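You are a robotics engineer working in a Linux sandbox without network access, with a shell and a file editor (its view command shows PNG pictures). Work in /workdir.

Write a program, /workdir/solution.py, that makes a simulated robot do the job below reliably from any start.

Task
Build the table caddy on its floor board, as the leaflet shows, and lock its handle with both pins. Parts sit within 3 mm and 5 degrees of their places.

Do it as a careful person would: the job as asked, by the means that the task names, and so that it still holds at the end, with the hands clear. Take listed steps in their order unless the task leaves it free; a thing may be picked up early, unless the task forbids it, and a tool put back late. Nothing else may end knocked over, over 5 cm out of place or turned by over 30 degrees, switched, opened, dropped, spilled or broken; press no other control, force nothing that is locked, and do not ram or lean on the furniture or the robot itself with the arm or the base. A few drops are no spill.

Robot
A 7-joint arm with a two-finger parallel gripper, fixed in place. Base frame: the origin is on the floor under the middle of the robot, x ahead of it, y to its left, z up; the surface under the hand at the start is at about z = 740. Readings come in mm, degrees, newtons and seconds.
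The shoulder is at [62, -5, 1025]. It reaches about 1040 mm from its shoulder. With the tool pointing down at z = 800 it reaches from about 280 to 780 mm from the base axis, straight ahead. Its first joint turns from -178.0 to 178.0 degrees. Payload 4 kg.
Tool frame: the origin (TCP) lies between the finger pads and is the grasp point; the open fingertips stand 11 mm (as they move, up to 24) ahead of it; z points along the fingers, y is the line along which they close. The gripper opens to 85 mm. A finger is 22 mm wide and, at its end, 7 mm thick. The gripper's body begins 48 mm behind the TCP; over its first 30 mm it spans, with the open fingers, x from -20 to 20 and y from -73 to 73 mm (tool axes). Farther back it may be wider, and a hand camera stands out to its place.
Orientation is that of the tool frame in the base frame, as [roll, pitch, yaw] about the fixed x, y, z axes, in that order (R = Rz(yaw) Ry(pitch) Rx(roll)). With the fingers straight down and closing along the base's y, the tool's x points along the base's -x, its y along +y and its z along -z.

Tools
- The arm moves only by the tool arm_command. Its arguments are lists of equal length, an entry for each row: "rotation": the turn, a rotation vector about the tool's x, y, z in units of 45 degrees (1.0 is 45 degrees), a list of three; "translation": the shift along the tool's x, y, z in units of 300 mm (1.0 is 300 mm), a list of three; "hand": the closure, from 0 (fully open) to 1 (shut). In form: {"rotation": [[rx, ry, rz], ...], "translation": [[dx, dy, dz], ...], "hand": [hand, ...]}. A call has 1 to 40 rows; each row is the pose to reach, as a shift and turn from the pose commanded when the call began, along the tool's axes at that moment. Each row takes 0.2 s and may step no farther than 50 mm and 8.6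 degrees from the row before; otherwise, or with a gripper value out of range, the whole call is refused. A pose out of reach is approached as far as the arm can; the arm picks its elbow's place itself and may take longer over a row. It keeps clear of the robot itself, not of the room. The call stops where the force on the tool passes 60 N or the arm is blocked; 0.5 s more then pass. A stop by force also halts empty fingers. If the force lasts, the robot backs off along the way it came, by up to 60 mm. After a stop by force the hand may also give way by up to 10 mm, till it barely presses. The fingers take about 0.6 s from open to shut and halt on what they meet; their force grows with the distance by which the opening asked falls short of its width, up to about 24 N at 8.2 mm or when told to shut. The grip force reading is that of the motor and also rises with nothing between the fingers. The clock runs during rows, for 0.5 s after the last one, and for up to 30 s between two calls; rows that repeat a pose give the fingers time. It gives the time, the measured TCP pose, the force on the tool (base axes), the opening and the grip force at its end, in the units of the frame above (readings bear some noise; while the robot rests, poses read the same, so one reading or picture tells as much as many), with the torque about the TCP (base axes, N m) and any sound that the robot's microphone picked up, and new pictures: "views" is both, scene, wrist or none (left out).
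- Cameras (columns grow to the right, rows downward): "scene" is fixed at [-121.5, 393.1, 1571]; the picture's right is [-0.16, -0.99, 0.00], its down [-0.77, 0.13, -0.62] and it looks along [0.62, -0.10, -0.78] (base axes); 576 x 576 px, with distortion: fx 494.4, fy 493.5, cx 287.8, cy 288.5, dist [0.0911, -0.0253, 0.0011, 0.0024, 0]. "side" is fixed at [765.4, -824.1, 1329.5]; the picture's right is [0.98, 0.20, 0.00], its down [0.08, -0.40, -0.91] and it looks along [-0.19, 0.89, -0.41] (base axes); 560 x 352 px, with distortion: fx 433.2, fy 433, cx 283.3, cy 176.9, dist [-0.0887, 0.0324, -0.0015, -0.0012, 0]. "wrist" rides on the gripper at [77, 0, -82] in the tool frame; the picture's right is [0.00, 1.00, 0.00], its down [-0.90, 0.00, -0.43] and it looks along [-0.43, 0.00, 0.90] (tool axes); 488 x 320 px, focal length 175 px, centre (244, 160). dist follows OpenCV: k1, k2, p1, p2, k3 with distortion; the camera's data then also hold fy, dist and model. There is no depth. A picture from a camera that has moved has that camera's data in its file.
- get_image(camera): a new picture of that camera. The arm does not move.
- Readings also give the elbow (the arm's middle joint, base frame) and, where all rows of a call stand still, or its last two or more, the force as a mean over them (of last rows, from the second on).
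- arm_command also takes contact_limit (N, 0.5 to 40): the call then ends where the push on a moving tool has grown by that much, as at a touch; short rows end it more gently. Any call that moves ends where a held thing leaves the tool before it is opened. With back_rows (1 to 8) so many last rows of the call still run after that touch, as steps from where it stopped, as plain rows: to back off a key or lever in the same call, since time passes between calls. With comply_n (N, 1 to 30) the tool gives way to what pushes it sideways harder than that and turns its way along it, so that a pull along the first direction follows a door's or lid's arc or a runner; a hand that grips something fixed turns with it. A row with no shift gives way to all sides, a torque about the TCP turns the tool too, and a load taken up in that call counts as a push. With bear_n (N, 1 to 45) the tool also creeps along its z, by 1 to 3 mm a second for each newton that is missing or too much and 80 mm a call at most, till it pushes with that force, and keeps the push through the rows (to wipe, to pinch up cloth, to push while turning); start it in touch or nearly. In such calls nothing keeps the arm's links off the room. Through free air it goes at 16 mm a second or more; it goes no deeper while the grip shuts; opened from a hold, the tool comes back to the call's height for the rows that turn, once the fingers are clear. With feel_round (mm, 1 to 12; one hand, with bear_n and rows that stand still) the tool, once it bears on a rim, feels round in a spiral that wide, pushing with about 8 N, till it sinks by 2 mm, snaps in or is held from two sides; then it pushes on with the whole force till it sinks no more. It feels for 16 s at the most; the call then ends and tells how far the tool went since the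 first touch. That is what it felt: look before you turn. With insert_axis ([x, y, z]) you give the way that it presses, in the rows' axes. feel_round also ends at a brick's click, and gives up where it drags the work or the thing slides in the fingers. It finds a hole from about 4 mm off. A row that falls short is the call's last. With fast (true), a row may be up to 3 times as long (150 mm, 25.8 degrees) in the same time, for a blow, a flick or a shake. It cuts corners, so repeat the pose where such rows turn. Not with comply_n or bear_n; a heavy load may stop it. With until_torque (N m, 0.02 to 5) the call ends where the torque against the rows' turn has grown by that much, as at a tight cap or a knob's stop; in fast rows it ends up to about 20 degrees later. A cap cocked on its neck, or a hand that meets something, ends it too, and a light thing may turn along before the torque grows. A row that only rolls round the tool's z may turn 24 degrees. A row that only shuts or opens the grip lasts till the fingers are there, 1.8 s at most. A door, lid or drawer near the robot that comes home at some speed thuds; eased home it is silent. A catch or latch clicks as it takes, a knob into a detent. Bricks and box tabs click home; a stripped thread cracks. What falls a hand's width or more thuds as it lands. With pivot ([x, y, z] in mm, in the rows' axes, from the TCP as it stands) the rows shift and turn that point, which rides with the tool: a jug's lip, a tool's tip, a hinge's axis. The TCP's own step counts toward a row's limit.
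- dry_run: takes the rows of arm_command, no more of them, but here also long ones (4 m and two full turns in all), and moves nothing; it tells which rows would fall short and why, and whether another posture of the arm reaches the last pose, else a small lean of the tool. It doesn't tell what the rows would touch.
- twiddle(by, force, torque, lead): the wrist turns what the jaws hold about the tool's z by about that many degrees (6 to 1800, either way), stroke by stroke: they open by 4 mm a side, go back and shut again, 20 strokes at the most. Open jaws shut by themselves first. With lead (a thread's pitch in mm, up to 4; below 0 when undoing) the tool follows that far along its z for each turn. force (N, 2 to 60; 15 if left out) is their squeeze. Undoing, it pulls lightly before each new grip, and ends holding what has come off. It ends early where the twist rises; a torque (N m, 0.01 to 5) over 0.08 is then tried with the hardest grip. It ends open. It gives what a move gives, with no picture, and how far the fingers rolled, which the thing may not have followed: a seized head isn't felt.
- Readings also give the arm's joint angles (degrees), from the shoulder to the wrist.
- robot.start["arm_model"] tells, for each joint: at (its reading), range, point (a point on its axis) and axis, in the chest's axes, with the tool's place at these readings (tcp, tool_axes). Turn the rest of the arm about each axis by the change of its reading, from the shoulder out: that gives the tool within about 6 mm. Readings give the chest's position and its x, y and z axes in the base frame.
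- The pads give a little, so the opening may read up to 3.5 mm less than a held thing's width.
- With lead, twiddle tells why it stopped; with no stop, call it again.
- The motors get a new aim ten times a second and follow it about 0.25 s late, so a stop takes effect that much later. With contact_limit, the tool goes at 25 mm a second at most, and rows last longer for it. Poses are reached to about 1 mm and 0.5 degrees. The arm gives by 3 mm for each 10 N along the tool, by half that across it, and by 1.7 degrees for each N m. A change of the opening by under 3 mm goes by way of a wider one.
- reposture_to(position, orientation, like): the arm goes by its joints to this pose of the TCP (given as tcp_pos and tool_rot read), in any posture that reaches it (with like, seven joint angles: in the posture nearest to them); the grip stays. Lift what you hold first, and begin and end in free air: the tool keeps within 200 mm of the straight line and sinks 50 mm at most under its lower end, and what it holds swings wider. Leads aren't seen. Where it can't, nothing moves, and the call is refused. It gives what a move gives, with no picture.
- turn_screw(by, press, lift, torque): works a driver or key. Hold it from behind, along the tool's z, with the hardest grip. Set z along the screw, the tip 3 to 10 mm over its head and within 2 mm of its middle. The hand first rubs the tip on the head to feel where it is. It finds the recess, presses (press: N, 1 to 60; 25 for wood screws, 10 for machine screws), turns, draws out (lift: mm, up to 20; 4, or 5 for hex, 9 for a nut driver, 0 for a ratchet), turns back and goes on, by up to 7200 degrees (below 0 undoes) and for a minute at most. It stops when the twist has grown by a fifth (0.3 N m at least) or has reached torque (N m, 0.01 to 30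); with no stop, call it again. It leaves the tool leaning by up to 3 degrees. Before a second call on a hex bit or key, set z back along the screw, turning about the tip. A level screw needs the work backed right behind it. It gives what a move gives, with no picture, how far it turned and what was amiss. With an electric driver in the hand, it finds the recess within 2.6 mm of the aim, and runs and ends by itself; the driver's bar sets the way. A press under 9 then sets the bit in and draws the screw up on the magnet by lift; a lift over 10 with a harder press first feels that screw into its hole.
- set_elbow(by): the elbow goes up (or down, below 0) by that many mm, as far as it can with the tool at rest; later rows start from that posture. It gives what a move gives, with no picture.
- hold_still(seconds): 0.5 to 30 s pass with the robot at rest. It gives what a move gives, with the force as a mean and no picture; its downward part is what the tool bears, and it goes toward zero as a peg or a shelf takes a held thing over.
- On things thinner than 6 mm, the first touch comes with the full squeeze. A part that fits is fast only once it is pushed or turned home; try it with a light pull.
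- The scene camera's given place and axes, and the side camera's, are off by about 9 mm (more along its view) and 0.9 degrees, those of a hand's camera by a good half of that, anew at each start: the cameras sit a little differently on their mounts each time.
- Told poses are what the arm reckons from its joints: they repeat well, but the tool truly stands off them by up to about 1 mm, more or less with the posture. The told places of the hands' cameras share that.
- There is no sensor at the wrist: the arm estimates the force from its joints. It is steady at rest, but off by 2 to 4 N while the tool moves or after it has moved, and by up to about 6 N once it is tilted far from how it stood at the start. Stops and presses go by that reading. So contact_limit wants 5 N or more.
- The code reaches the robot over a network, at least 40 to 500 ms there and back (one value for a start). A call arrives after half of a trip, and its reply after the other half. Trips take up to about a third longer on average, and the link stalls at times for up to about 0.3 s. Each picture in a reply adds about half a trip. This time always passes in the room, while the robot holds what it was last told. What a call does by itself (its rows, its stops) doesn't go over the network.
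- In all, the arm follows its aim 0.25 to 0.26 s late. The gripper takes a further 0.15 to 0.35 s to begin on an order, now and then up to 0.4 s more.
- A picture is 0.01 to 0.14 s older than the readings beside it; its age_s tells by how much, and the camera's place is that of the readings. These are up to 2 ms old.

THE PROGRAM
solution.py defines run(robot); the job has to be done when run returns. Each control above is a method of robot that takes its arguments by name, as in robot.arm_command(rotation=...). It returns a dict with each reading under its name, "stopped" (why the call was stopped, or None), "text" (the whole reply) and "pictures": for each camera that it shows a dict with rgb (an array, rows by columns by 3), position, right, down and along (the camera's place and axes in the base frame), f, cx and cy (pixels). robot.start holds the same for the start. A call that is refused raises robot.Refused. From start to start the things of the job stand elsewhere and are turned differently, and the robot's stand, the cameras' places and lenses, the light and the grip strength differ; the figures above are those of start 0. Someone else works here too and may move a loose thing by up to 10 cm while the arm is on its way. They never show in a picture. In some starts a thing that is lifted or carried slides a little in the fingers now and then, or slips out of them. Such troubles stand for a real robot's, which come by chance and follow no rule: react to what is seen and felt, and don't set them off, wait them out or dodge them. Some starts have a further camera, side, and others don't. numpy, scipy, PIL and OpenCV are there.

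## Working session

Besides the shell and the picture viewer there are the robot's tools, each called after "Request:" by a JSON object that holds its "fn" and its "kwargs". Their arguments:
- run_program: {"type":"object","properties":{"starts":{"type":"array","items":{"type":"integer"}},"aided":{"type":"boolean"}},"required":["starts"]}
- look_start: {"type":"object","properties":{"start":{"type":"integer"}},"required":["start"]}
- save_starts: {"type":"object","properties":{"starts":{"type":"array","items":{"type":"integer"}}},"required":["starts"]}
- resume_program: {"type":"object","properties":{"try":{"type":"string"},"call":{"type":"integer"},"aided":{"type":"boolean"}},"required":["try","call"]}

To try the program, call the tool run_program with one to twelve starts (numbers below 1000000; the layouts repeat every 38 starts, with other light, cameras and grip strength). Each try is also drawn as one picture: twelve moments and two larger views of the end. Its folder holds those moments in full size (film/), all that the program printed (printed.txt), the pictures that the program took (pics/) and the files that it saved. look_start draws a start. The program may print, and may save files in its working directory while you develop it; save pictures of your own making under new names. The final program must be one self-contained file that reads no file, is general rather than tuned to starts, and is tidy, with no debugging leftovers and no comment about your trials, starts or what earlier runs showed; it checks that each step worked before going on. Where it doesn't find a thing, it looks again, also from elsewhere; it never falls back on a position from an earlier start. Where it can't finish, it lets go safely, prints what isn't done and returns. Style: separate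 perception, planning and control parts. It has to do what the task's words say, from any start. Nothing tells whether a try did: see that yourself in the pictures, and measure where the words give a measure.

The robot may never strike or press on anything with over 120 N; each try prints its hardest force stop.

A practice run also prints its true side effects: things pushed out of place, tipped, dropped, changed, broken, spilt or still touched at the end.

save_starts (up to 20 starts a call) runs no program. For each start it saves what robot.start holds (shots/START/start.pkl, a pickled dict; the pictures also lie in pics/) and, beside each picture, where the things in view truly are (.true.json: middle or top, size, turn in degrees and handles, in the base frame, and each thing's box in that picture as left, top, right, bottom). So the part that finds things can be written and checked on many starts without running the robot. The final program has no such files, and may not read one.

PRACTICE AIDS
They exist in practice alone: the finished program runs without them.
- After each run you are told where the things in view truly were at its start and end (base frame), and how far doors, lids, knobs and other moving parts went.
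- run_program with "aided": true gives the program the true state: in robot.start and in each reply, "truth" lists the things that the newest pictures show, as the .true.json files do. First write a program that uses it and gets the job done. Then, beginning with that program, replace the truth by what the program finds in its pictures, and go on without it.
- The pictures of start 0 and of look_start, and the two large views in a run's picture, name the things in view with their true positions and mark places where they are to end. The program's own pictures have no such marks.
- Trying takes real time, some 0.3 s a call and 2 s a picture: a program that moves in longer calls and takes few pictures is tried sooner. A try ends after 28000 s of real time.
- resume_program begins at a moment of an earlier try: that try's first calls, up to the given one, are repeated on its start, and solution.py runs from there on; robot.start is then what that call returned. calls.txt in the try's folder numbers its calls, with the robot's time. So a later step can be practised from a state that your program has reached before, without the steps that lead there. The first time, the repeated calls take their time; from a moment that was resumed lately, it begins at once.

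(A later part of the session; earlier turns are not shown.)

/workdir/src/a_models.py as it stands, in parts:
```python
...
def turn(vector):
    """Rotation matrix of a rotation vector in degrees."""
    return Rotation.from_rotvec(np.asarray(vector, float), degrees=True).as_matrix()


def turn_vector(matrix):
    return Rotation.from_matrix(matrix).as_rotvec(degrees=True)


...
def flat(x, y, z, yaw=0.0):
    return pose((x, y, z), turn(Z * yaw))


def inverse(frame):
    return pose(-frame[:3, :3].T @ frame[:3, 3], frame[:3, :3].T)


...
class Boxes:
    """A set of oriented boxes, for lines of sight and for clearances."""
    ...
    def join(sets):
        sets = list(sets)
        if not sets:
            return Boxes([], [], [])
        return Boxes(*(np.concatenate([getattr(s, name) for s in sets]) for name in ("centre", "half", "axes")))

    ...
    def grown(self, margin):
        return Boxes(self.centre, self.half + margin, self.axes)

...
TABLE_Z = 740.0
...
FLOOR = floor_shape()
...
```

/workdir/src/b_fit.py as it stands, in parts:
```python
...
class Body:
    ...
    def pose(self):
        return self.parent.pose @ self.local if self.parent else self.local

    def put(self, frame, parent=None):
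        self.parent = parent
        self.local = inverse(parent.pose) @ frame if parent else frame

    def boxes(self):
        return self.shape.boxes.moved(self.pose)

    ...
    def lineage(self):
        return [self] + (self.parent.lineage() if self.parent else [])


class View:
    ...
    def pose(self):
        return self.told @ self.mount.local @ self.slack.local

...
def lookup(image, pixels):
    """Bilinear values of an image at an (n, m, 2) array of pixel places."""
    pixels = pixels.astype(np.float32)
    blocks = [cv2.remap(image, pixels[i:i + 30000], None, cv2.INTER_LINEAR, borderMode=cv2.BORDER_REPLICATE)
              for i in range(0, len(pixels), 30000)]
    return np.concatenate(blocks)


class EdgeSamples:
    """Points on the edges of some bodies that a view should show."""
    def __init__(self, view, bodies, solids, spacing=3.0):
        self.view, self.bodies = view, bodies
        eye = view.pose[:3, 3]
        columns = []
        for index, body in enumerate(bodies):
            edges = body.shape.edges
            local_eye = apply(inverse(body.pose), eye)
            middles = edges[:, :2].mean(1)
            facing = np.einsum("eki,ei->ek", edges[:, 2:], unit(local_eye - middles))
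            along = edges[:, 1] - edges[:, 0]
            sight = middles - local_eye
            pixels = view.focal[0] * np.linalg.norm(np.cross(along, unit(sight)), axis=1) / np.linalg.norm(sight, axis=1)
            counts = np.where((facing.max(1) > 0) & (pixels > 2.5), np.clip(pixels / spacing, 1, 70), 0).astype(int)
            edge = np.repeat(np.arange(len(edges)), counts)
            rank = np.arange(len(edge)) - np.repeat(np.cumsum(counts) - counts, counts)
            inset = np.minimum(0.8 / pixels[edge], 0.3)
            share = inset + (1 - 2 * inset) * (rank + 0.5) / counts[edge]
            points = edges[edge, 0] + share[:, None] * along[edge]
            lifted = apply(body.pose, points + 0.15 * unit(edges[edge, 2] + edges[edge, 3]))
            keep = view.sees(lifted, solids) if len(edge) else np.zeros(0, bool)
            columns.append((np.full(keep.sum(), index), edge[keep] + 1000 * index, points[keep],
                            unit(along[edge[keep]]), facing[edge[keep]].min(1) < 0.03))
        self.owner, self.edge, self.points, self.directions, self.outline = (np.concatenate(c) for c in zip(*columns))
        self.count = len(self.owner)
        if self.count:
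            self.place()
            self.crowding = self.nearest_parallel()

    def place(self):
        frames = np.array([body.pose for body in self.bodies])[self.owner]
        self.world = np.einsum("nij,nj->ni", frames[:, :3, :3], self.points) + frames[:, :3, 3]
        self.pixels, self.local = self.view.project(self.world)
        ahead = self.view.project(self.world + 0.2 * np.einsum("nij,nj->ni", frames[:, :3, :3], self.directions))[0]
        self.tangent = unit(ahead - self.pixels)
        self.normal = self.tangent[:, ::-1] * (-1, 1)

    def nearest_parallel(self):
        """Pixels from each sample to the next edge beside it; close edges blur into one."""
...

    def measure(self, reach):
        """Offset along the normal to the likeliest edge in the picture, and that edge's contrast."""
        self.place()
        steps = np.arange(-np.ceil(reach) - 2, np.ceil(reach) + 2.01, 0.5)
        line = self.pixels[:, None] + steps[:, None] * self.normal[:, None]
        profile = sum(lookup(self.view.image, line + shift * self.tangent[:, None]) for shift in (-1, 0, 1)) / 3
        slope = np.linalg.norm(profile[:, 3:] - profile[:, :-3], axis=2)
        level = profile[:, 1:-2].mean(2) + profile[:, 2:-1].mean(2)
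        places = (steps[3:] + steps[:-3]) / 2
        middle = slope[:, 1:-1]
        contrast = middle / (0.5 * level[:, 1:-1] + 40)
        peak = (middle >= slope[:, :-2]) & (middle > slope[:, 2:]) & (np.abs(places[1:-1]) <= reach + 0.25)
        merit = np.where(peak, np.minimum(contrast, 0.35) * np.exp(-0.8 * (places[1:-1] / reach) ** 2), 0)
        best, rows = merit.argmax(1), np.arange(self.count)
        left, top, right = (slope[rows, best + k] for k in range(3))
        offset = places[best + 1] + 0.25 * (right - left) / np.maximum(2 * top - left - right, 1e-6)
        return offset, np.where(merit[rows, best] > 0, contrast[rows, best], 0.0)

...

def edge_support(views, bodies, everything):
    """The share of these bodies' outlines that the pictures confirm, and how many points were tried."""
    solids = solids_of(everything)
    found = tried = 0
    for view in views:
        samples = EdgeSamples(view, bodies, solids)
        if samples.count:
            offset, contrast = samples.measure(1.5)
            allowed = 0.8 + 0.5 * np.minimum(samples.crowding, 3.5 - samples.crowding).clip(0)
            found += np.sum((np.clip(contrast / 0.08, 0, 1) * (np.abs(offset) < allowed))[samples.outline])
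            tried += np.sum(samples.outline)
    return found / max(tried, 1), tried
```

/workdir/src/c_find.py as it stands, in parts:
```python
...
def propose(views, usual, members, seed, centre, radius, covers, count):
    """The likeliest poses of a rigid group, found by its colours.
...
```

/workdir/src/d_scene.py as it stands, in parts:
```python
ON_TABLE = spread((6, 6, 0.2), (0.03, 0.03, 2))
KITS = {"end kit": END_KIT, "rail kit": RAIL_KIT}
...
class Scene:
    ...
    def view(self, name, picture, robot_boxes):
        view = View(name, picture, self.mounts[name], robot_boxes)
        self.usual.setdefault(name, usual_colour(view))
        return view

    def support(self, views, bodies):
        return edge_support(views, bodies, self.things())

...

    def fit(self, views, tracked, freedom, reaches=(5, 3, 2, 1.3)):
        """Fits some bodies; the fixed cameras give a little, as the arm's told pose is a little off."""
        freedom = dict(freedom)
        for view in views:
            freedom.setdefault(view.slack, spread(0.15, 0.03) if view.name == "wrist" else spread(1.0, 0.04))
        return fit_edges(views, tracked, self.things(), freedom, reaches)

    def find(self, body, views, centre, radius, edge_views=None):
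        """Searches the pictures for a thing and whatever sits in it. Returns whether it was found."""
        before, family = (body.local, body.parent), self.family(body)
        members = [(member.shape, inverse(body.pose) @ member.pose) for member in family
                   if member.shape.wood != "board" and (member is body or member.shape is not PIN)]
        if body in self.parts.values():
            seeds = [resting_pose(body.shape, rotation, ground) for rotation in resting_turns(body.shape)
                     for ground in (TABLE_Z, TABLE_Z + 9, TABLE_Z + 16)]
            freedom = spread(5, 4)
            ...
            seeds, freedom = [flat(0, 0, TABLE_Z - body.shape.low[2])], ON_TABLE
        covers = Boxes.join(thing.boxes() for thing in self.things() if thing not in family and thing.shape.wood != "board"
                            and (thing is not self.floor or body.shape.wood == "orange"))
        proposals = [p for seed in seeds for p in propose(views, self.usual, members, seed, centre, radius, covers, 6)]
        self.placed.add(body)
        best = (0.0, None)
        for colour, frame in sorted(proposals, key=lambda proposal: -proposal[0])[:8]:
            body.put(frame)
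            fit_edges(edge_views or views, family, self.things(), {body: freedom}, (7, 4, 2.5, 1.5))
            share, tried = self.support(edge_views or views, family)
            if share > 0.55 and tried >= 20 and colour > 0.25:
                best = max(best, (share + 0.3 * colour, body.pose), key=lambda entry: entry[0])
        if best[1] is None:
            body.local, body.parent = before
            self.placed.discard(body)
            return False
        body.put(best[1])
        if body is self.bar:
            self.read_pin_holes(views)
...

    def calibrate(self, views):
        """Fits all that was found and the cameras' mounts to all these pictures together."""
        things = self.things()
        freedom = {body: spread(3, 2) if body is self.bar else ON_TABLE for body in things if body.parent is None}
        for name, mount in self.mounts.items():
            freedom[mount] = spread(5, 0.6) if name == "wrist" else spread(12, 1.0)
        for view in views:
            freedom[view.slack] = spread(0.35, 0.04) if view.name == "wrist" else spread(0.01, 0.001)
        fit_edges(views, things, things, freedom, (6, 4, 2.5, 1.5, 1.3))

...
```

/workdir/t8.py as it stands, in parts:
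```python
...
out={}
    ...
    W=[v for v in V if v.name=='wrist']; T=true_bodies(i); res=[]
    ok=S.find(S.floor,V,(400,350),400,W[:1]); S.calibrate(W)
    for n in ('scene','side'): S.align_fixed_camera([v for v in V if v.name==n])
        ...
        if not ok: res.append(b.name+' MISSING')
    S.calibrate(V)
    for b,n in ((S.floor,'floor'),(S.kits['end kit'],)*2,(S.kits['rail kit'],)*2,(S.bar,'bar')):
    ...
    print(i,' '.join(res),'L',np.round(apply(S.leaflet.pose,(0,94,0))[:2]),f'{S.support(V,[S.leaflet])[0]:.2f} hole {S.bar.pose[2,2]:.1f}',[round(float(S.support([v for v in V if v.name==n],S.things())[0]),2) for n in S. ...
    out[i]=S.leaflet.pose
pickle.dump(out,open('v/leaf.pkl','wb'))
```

View /workdir/v/a.png

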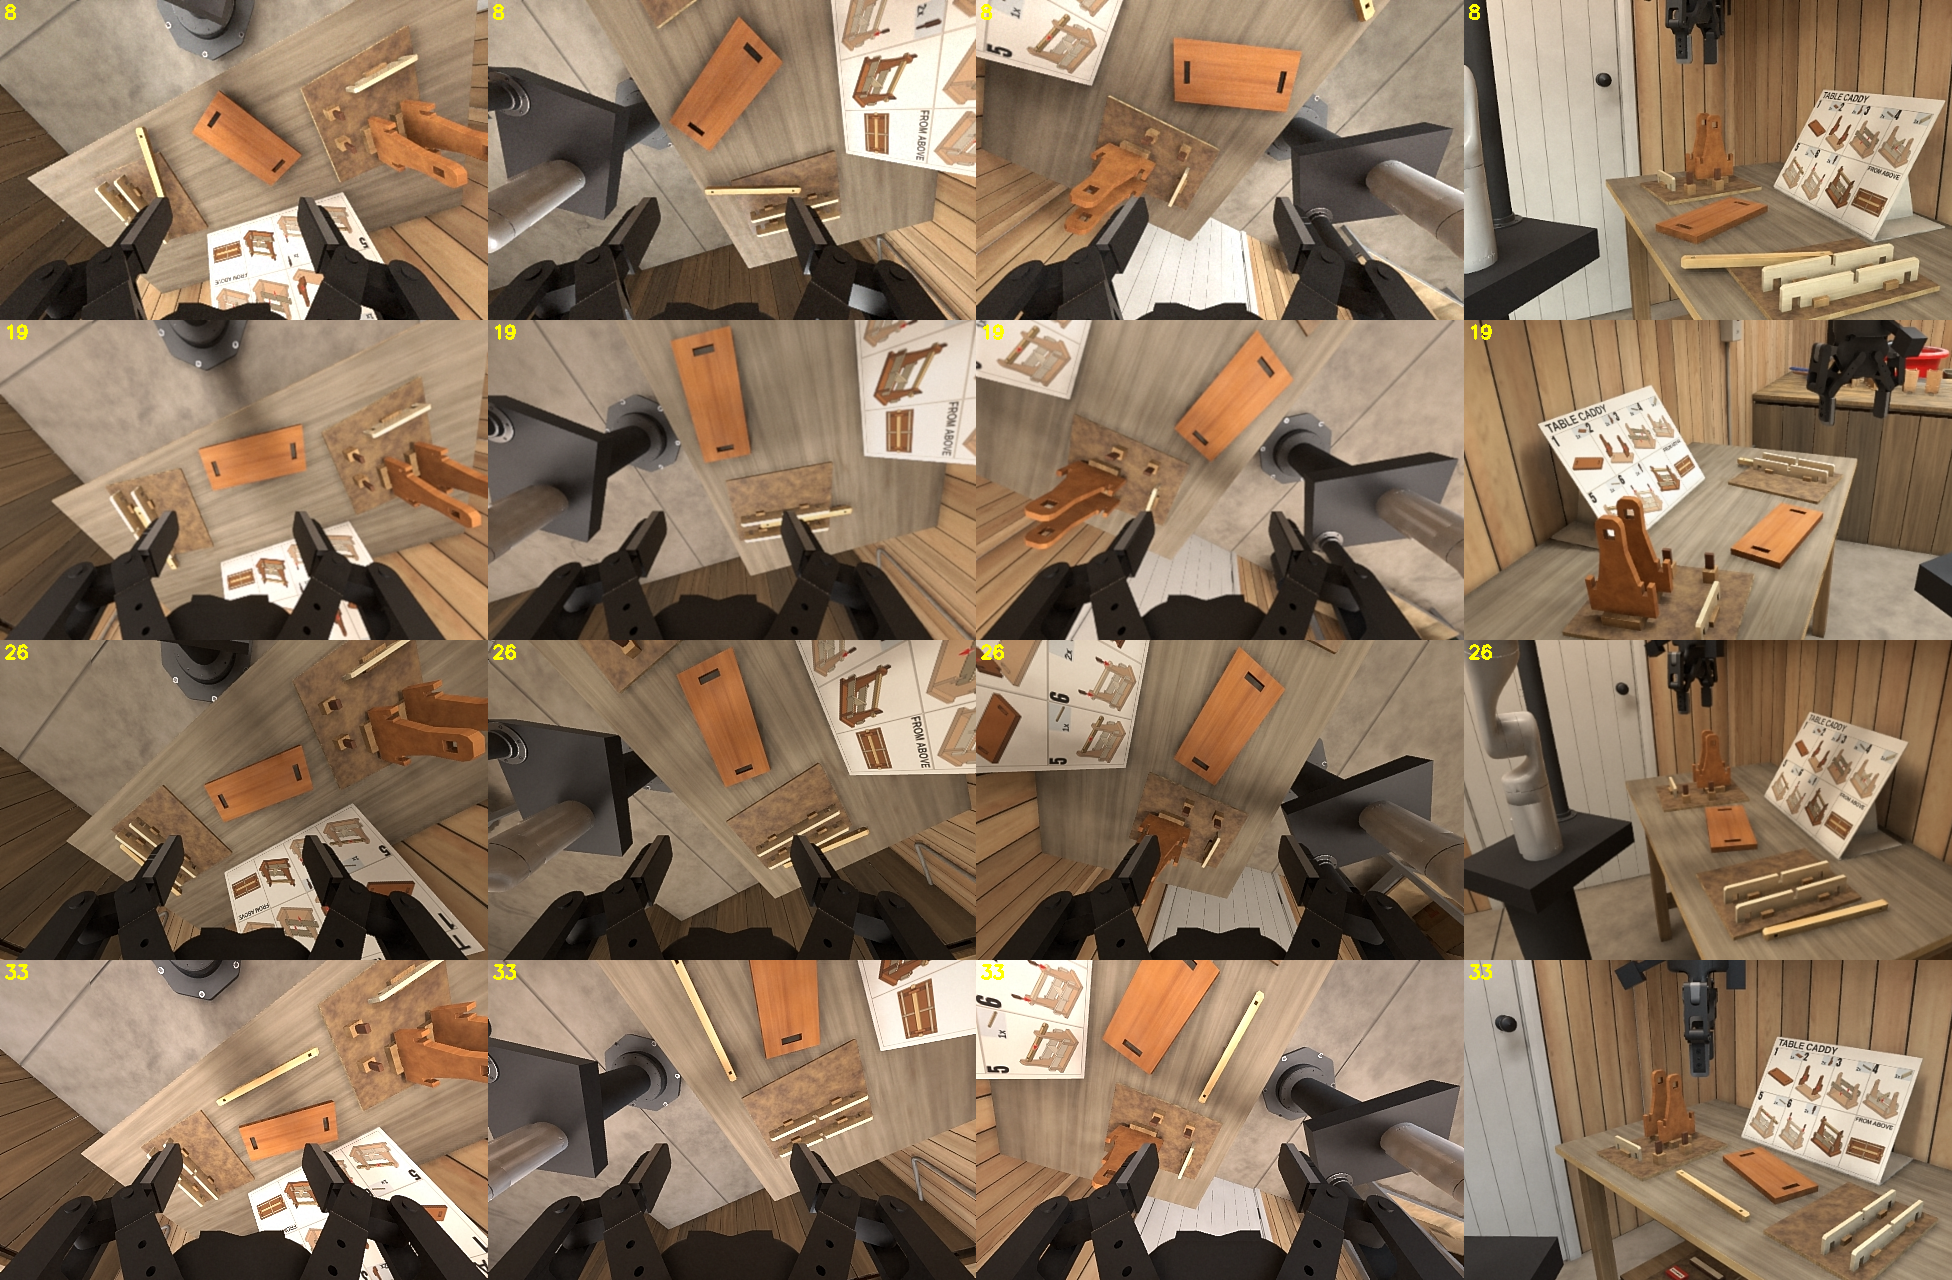

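```bash
cd /workdir && python - <<'E'
s=open('src/b_fit.py').read()
a=s.index('    def measure(self, reach):'); b=s.index('def edge_support')
new='''    def profile(self, reach):
        """Places along each sample's normal, half a pixel apart, with the picture's slope and contrast there."""
        self.place()
        steps = np.arange(-np.ceil(reach) - 2, np.ceil(reach) + 2.01, 0.5)
        line = self.pixels[:, None] + steps[:, None] * self.normal[:, None]
        colours = sum(lookup(self.view.image, line + shift * self.tangent[:, None]) for shift in (-1, 0, 1)) / 3
        slope = np.linalg.norm(colours[:, 3:] - colours[:, :-3], axis=2)
        level = (colours[:, 1:-2].mean(2) + colours[:, 2:-1].mean(2)) / 2
        return (steps[3:] + steps[:-3]) / 2, slope, slope / (level + 40)

    def measure(self, reach):
        """Offset along the normal to the likeliest edge in the picture, and that edge's contrast."""
        places, slope, contrast = self.profile(reach)
        places, middle, contrast = places[1:-1], slope[:, 1:-1], contrast[:, 1:-1]
        peak = (middle >= slope[:, :-2]) & (middle > slope[:, 2:]) & (np.abs(places) <= reach + 0.25)
        merit = np.where(peak, np.minimum(contrast, 0.35) * np.exp(-0.8 * (places / reach) ** 2), 0)
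        best, rows = merit.argmax(1), np.arange(self.count)
        left, top, right = (slope[rows, best + k] for k in range(3))
        offset = places[best] + 0.25 * (right - left) / np.maximum(2 * top - left - right, 1e-6)
        return offset, np.where(merit[rows, best] > 0, contrast[rows, best], 0.0)

    def jacobian(self, unknowns):
        """Pixels along each sample's normal for each mm and degree that the unknown bodies and cameras move."""
        x, y, z = self.local.T
        scaled = self.normal * self.view.focal / z[:, None]
        pull = np.column_stack([scaled, -(scaled[:, 0] * x + scaled[:, 1] * y) / z]) @ self.view.pose[:3, :3].T
        movers = [(mover, mover.pose, 1, self.owner == i) for i, body in enumerate(self.bodies) for mover in body.lineage()]
        movers += [(mover, self.view.pose, -1, slice(None)) for mover in (self.view.mount, self.view.slack)]
        rows = np.zeros((self.count, len(unknowns), 6))
        for mover, frame, sign, which in movers:
            if mover in unknowns:
                moment = np.cross(self.world[which] - frame[:3, 3], pull[which]) * np.radians(1)
                rows[which, unknowns.index(mover)] = sign * np.hstack([pull[which] @ frame[:3, :3], moment @ frame[:3, :3]])
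        return rows.reshape(self.count, -1)


def spread(shift, angle):
    """Standard deviations of a pose along and about its own three axes."""
    return np.concatenate([np.broadcast_to(shift, 3), np.broadcast_to(angle, 3)]).astype(float)


def solids_of(bodies):
    return Boxes.join(body.boxes() for body in bodies).grown(-0.05)


def visible_edges(views, bodies, everything):
    solids = solids_of(everything)
    return [samples for samples in (EdgeSamples(view, bodies, solids) for view in views) if samples.count]


def move_by(unknowns, step):
    for body, change in zip(unknowns, step.reshape(-1, 6)):
        body.local = body.local @ pose(change[:3], turn(change[3:]))


def search_edges(views, tracked, everything, freedom):
    """Tries thousands of moves of the bodies in `freedom` (Body: spread) and makes the one that hits most edges."""
    unknowns, deviation = list(freedom), np.concatenate(list(freedom.values()))
    samples = visible_edges(views, tracked, everything)
    if not samples:
        return
    random, reach = np.random.default_rng(0), 40
    rows = np.concatenate([s.jacobian(unknowns) for s in samples]) * deviation
    strength = np.concatenate([np.minimum(s.profile(reach)[2] / 0.2, 1) * (0.5 + 0.5 * s.outline[:, None]) for s in samples])
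    chosen = random.permutation(len(rows))[:500]
    rows, strength = rows[chosen], strength[chosen].astype(np.float32)
    trials = np.vstack([np.zeros(len(deviation)), 1.3 * random.normal(size=(4000, len(deviation)))])
    for pixels in (5.0, 3.0, 2.0, 1.2, 0.7, 0.4):
        blurred = cv2.GaussianBlur(strength, (41, 1), max(pixels, 1.0))
        columns = np.clip(np.round(2 * trials @ rows.T + strength.shape[1] // 2).astype(int), 0, strength.shape[1] - 1)
        merit = blurred[np.arange(len(rows)), columns].mean(1) - 0.003 * np.sum(trials ** 2, axis=1)
        best = trials[np.argsort(-merit)[:40]]
        shape = np.linalg.inv(rows.T @ rows / len(rows) / (0.6 * pixels) ** 2 + 6 * np.eye(len(deviation)))
        noise = random.normal(size=(1600, len(deviation))) @ np.linalg.cholesky(shape).T
        trials = np.vstack([best, np.repeat(best, 40, axis=0) + noise])
    move_by(unknowns, best[0] * deviation)


def fit_edges(views, tracked, everything, freedom, search=False, reaches=(3, 2, 1.3)):
    """Moves the bodies and cameras in `freedom` (Body: spread) till the tracked edges lie on those in the pictures.

    Returns the remaining standard deviations of each of them.
    """
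    unknowns = list(freedom)
    prior = [body.local.copy() for body in unknowns]
    stiffness = np.concatenate(list(freedom.values())) ** -2.0
    normal_matrix = np.diag(stiffness)
    if search:
        search_edges(views, tracked, everything, freedom)
    for reach in reaches:
        samples = visible_edges(views, tracked, everything)
        for _ in range(2 if samples else 0):
            offsets, contrast = np.concatenate([s.measure(reach) for s in samples], axis=1)
            rows = np.concatenate([s.jacobian(unknowns) for s in samples])
            variance = (0.15 + 0.02 / np.maximum(contrast, 1e-3)) ** 2 + np.concatenate([s.shared_variance for s in samples])
            changes = [inverse(start) @ body.local for start, body in zip(prior, unknowns)]
            drift = np.concatenate([np.r_[c[:3, 3], turn_vector(c[:3, :3])] for c in changes])
            step = np.zeros(len(stiffness))
            for width in (1.0, 0.5, 0.3, 0.3):
                weights = (contrast > 0.04) / variance / (1 + ((offsets - rows @ step) / (width * reach)) ** 2) ** 2
                normal_matrix = rows.T @ (rows * weights[:, None]) + np.diag(stiffness)
                step = np.linalg.solve(normal_matrix, rows.T @ (weights * offsets) - stiffness * drift)
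            move_by(unknowns, step)
    return dict(zip(unknowns, np.sqrt(np.diag(np.linalg.inv(normal_matrix))).reshape(-1, 6)))


def edge_support(views, bodies, everything):
    """The share of these bodies' outlines that the pictures confirm, and how many points were tried."""
    found = tried = 0
    for samples in visible_edges(views, bodies, everything):
        offset, contrast = samples.measure(1.5)
        found += np.sum((np.clip(contrast / 0.08, 0, 1) * (np.abs(offset) < 0.8 + 0.5 * samples.blur))[samples.outline])
        tried += np.sum(samples.outline)
    return found / max(tried, 1), tried


'''
s=s[:a]+new
s=s.replace('''            self.crowding = self.nearest_parallel()
''','''            crowding = self.nearest_parallel()
            self.blur = np.minimum(crowding, 3.5 - crowding).clip(0)
            _, edge, members = np.unique(self.edge, return_inverse=True, return_counts=True)
            self.shared_variance = members[edge] * (0.12 + 0.45 * self.blur) ** 2    # one edge's samples err alike
''')
open('src/b_fit.py','w').write(s)
s=open('src/d_scene.py').read()
a=s.index('    def fit(self'); b=s.index('    def find(self')
s=s[:a]+'''    def fit(self, views, tracked, freedom, search=False):
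        """Fits some bodies; the fixed cameras give a little, as the arm's told pose is a little off."""
        slack = {view.slack: spread(0.15, 0.03) if view.name == "wrist" else spread(1.0, 0.04) for view in views}
        return fit_edges(views, tracked, self.things(), {**slack, **freedom}, search)

'''+s[b:]
s=s.replace("def find(self, body, views, centre, radius, edge_views=None):","def find(self, body, views, centre, radius):")
s=s.replace('''            fit_edges(edge_views or views, family, self.things(), {body: freedom}, (7, 4, 2.5, 1.5))
            share, tried = self.support(edge_views or views, family)
''','''            fit_edges(views, family, self.things(), {body: freedom}, search=True, reaches=(2.5, 1.5))
            share, tried = self.support(views, family)
''')
s=s.replace("ON_TABLE = spread((6, 6, 0.2), (0.03, 0.03, 2))","ON_TABLE = spread((9, 9, 0.2), (0.03, 0.03, 3))")
a=s.index('    def calibrate(self')
s=s[:a]+'''    def mount_spread(self, name):
        return spread(5, 0.6) if name == "wrist" else spread(12, 1.0)

    def align_cameras(self, views, around):
        """A first correction of each camera's place, from the floor board. Returns whether the board was found."""
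        wrist_views = [view for view in views if view.name == "wrist"]
        seed, wrist = flat(0, 0, TABLE_Z - FLOOR.low[2]), self.mounts["wrist"]
        members, nothing = [(FLOOR, np.eye(4))], Boxes.join([])
        self.floor.put(propose(views, self.usual, members, seed, around, 450, nothing, 1)[0][1])
        self.floor.put(propose(wrist_views, self.usual, members, seed, self.floor.pose[:2, 3], 60, nothing, 1)[0][1])
        fit_edges(wrist_views, [self.floor], [self.floor], {self.floor: ON_TABLE, wrist: self.mount_spread("wrist")}, True)
        if not all(edge_support([view], [self.floor], [self.floor])[0] > 0.7 for view in wrist_views[-3:]):
            return False
        self.placed.add(self.floor)
        for name, mount in self.mounts.items():
            own = [view for view in views if view.name == name]
            if mount is not wrist and own:
                fit_edges(own, [self.floor], [self.floor], {mount: self.mount_spread(name)}, True)
        return True

    def calibrate(self, views):
        """Fits all that was found and the cameras' mounts to all these pictures together."""
        things = self.things()
        for name, mount in self.mounts.items():
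            own = [view for view in views if view.name == name]
            if name != "wrist" and own:
                fit_edges(own, things, things, {mount: self.mount_spread(name) / 2}, True)
        freedom = {body: spread(3, 2) if body is self.bar else ON_TABLE for body in things if body.parent is None}
        freedom.update({mount: self.mount_spread(name) for name, mount in self.mounts.items()})
        freedom.update({view.slack: spread(0.35, 0.04) for view in views if view.name == "wrist"})
        fit_edges(views, things, things, freedom, reaches=(4, 2.5, 1.5, 1.3))


'''
open('src/d_scene.py','w').write(s)
s=open('t8.py').read()
a=s.index("    ok=S.find(S.floor"); b=s.index("    S.calibrate(V)")
s=s[:a]+'''    ok=S.align_cameras(V,(400,350))
    if not ok: print(i,'no floor'); continue
    for b in (S.kits['end kit'],S.leaflet,S.kits['rail kit'],S.bar):
        ok=S.find(b,V,S.floor.pose[:2,3],520); 
        if not ok: res.append(b.name+' MISSING')
        if b.name=='end kit': S.calibrate(V)
'''+s[b:]
s=s.replace("    out[i]=S.leaflet.pose","    out[i]=S.leaflet.pose; pickle.dump(({b.name:b.pose for b in S.things()},{n:m.local for n,m in S.mounts.items()}),open(f'v/fit{i}.pkl','wb'))")
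open('t8.py','w').write(s)
E
export OMP_NUM_THREADS=1 OPENBLAS_NUM_THREADS=1; (timeout 570 python t8.py 3 5 8 16 19 21 > o1.txt 2>&1 &  timeout 570 python t8.py 22 26 30 33 34 37 > o2.txt 2>&1; wait); cat o1.txt o2.txt
```

```text
3 floor [-0.5  1.4 -0.1] 1.00 end kit [-0.2  0.9  0.3] 0.92 rail kit [-1.   0.6  0. ] 0.96 bar [-0.6  0.5  0.3] 0.99 L [656. 675.] 0.70 hole 1.0 [0.9, 0.96, 0.91] 12s
5 floor [ 0.3 -0.1 -0.2] 1.00 end kit [1.1 0.2 0.1] 0.92 rail kit [ 0.8  0.1 -0.3] 0.95 bar [ 1.1 -0.3  0.8] 0.94 L [615. 590.] 0.79 hole 1.0 [0.88, 0.94, 0.92] 14s
8 floor [ 0.3 -0.5 -0.1] 1.00 end kit [-1.2  0.2  0.7] 0.92 rail kit [ 0.2 -1.  -0.1] 0.96 bar [ 0.5 -0.9 -0. ] 0.99 L [633. 549.] 0.85 hole 1.0 [0.96, 0.94, 0.95] 15s
16 floor [ 1.2 -0.8 -0.3] 0.99 end kit [ 1.5 -2.2  0.1] 0.90 rail kit [ 0.7 -1.2 -0.3] 0.92 bar [ 0.8 -0.7 -0.4] 0.99 L [566. 823.] 0.83 hole 1.0 [0.87, 0.94, 0.97] 15s
19 floor [-0.4 -0.9 -0.3] 1.00 end kit [-0.9 -1.  -0.2] 0.90 rail kit [-0.3 -0.  -0. ] 0.94 bar [-0.1  0.1  0.5] 0.93 L [683. 655.] 0.87 hole 1.0 [0.89, 0.93, 0.94] 16s
21 floor [-0.4 -0.1 -0.3] 1.00 end kit [-0.4  0.5  0.2] 0.93 rail kit [-0.8  0.5 -0.1] 0.90 bar [-0.9  0.  -0.1] 1.00 L [577. 549.] 0.89 hole 1.0 [0.94, 0.94, 0.92] 15s
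22 floor [0.1 0.  0. ] 1.00 end kit [0.3 0.1 0.5] 0.96 rail kit [ 0.8 -0.1 -0.1] 0.96 bar [ 0.8  0.4 -0.4] 1.00 L [594. 671.] 0.72 hole 1.0 [0.88, 0.95, 0.94] 12s
26 floor [-0.7 -1.3 -0.3] 1.00 end kit [-0.1 -1.   0.3] 0.93 rail kit [ 0.  -1.3 -0.7] 0.96 bar [-0.1 -1.  -0.9] 0.91 L [661. 434.] 0.92 hole -0.0 [0.92, 0.97, 0.93] 13s
30 floor [ 0.6  0.1 -0.2] 1.00 end kit [ 0.4 -0.2 -0.2] 0.94 rail kit [ 1.1  0.4 -0. ] 0.94 bar [ 1.5  0.7 -0.3] 0.99 L [622. 722.] 0.67 hole 1.0 [0.89, 0.97, 0.92] 14s
33 floor [ 0.9 -0.7 -0.1] 1.00 end kit [ 1.3 -0.9  0.3] 0.90 rail kit [ 1.3 -1.6 -0.3] 0.96 bar [ 1.  -0.8  0.3] 1.00 L [721. 611.] 0.86 hole 1.0 [0.91, 0.95, 0.95] 14s
34 floor [-0.7 -0.2 -0.3] 1.00 end kit [-1.9  0.5 -0. ] 0.92 rail kit [-0.2  0.7  0. ] 0.96 bar [ 1.4  1.3 -0. ] 0.99 L [660. 595.] 0.97 hole 1.0 [0.97, 0.96, 0.95] 16s
37 floor [-1.4 -1.5 -0.3] 1.00 end kit [-1.1 -1.7 -0.2] 0.95 rail kit [-0.2 -1.1 -0.3] 0.96 bar [ 0.3 -1.  -0.3] 1.00 L [658. 653.] 0.91 hole 1.0 [0.91, 0.97, 0.95] 15s
```

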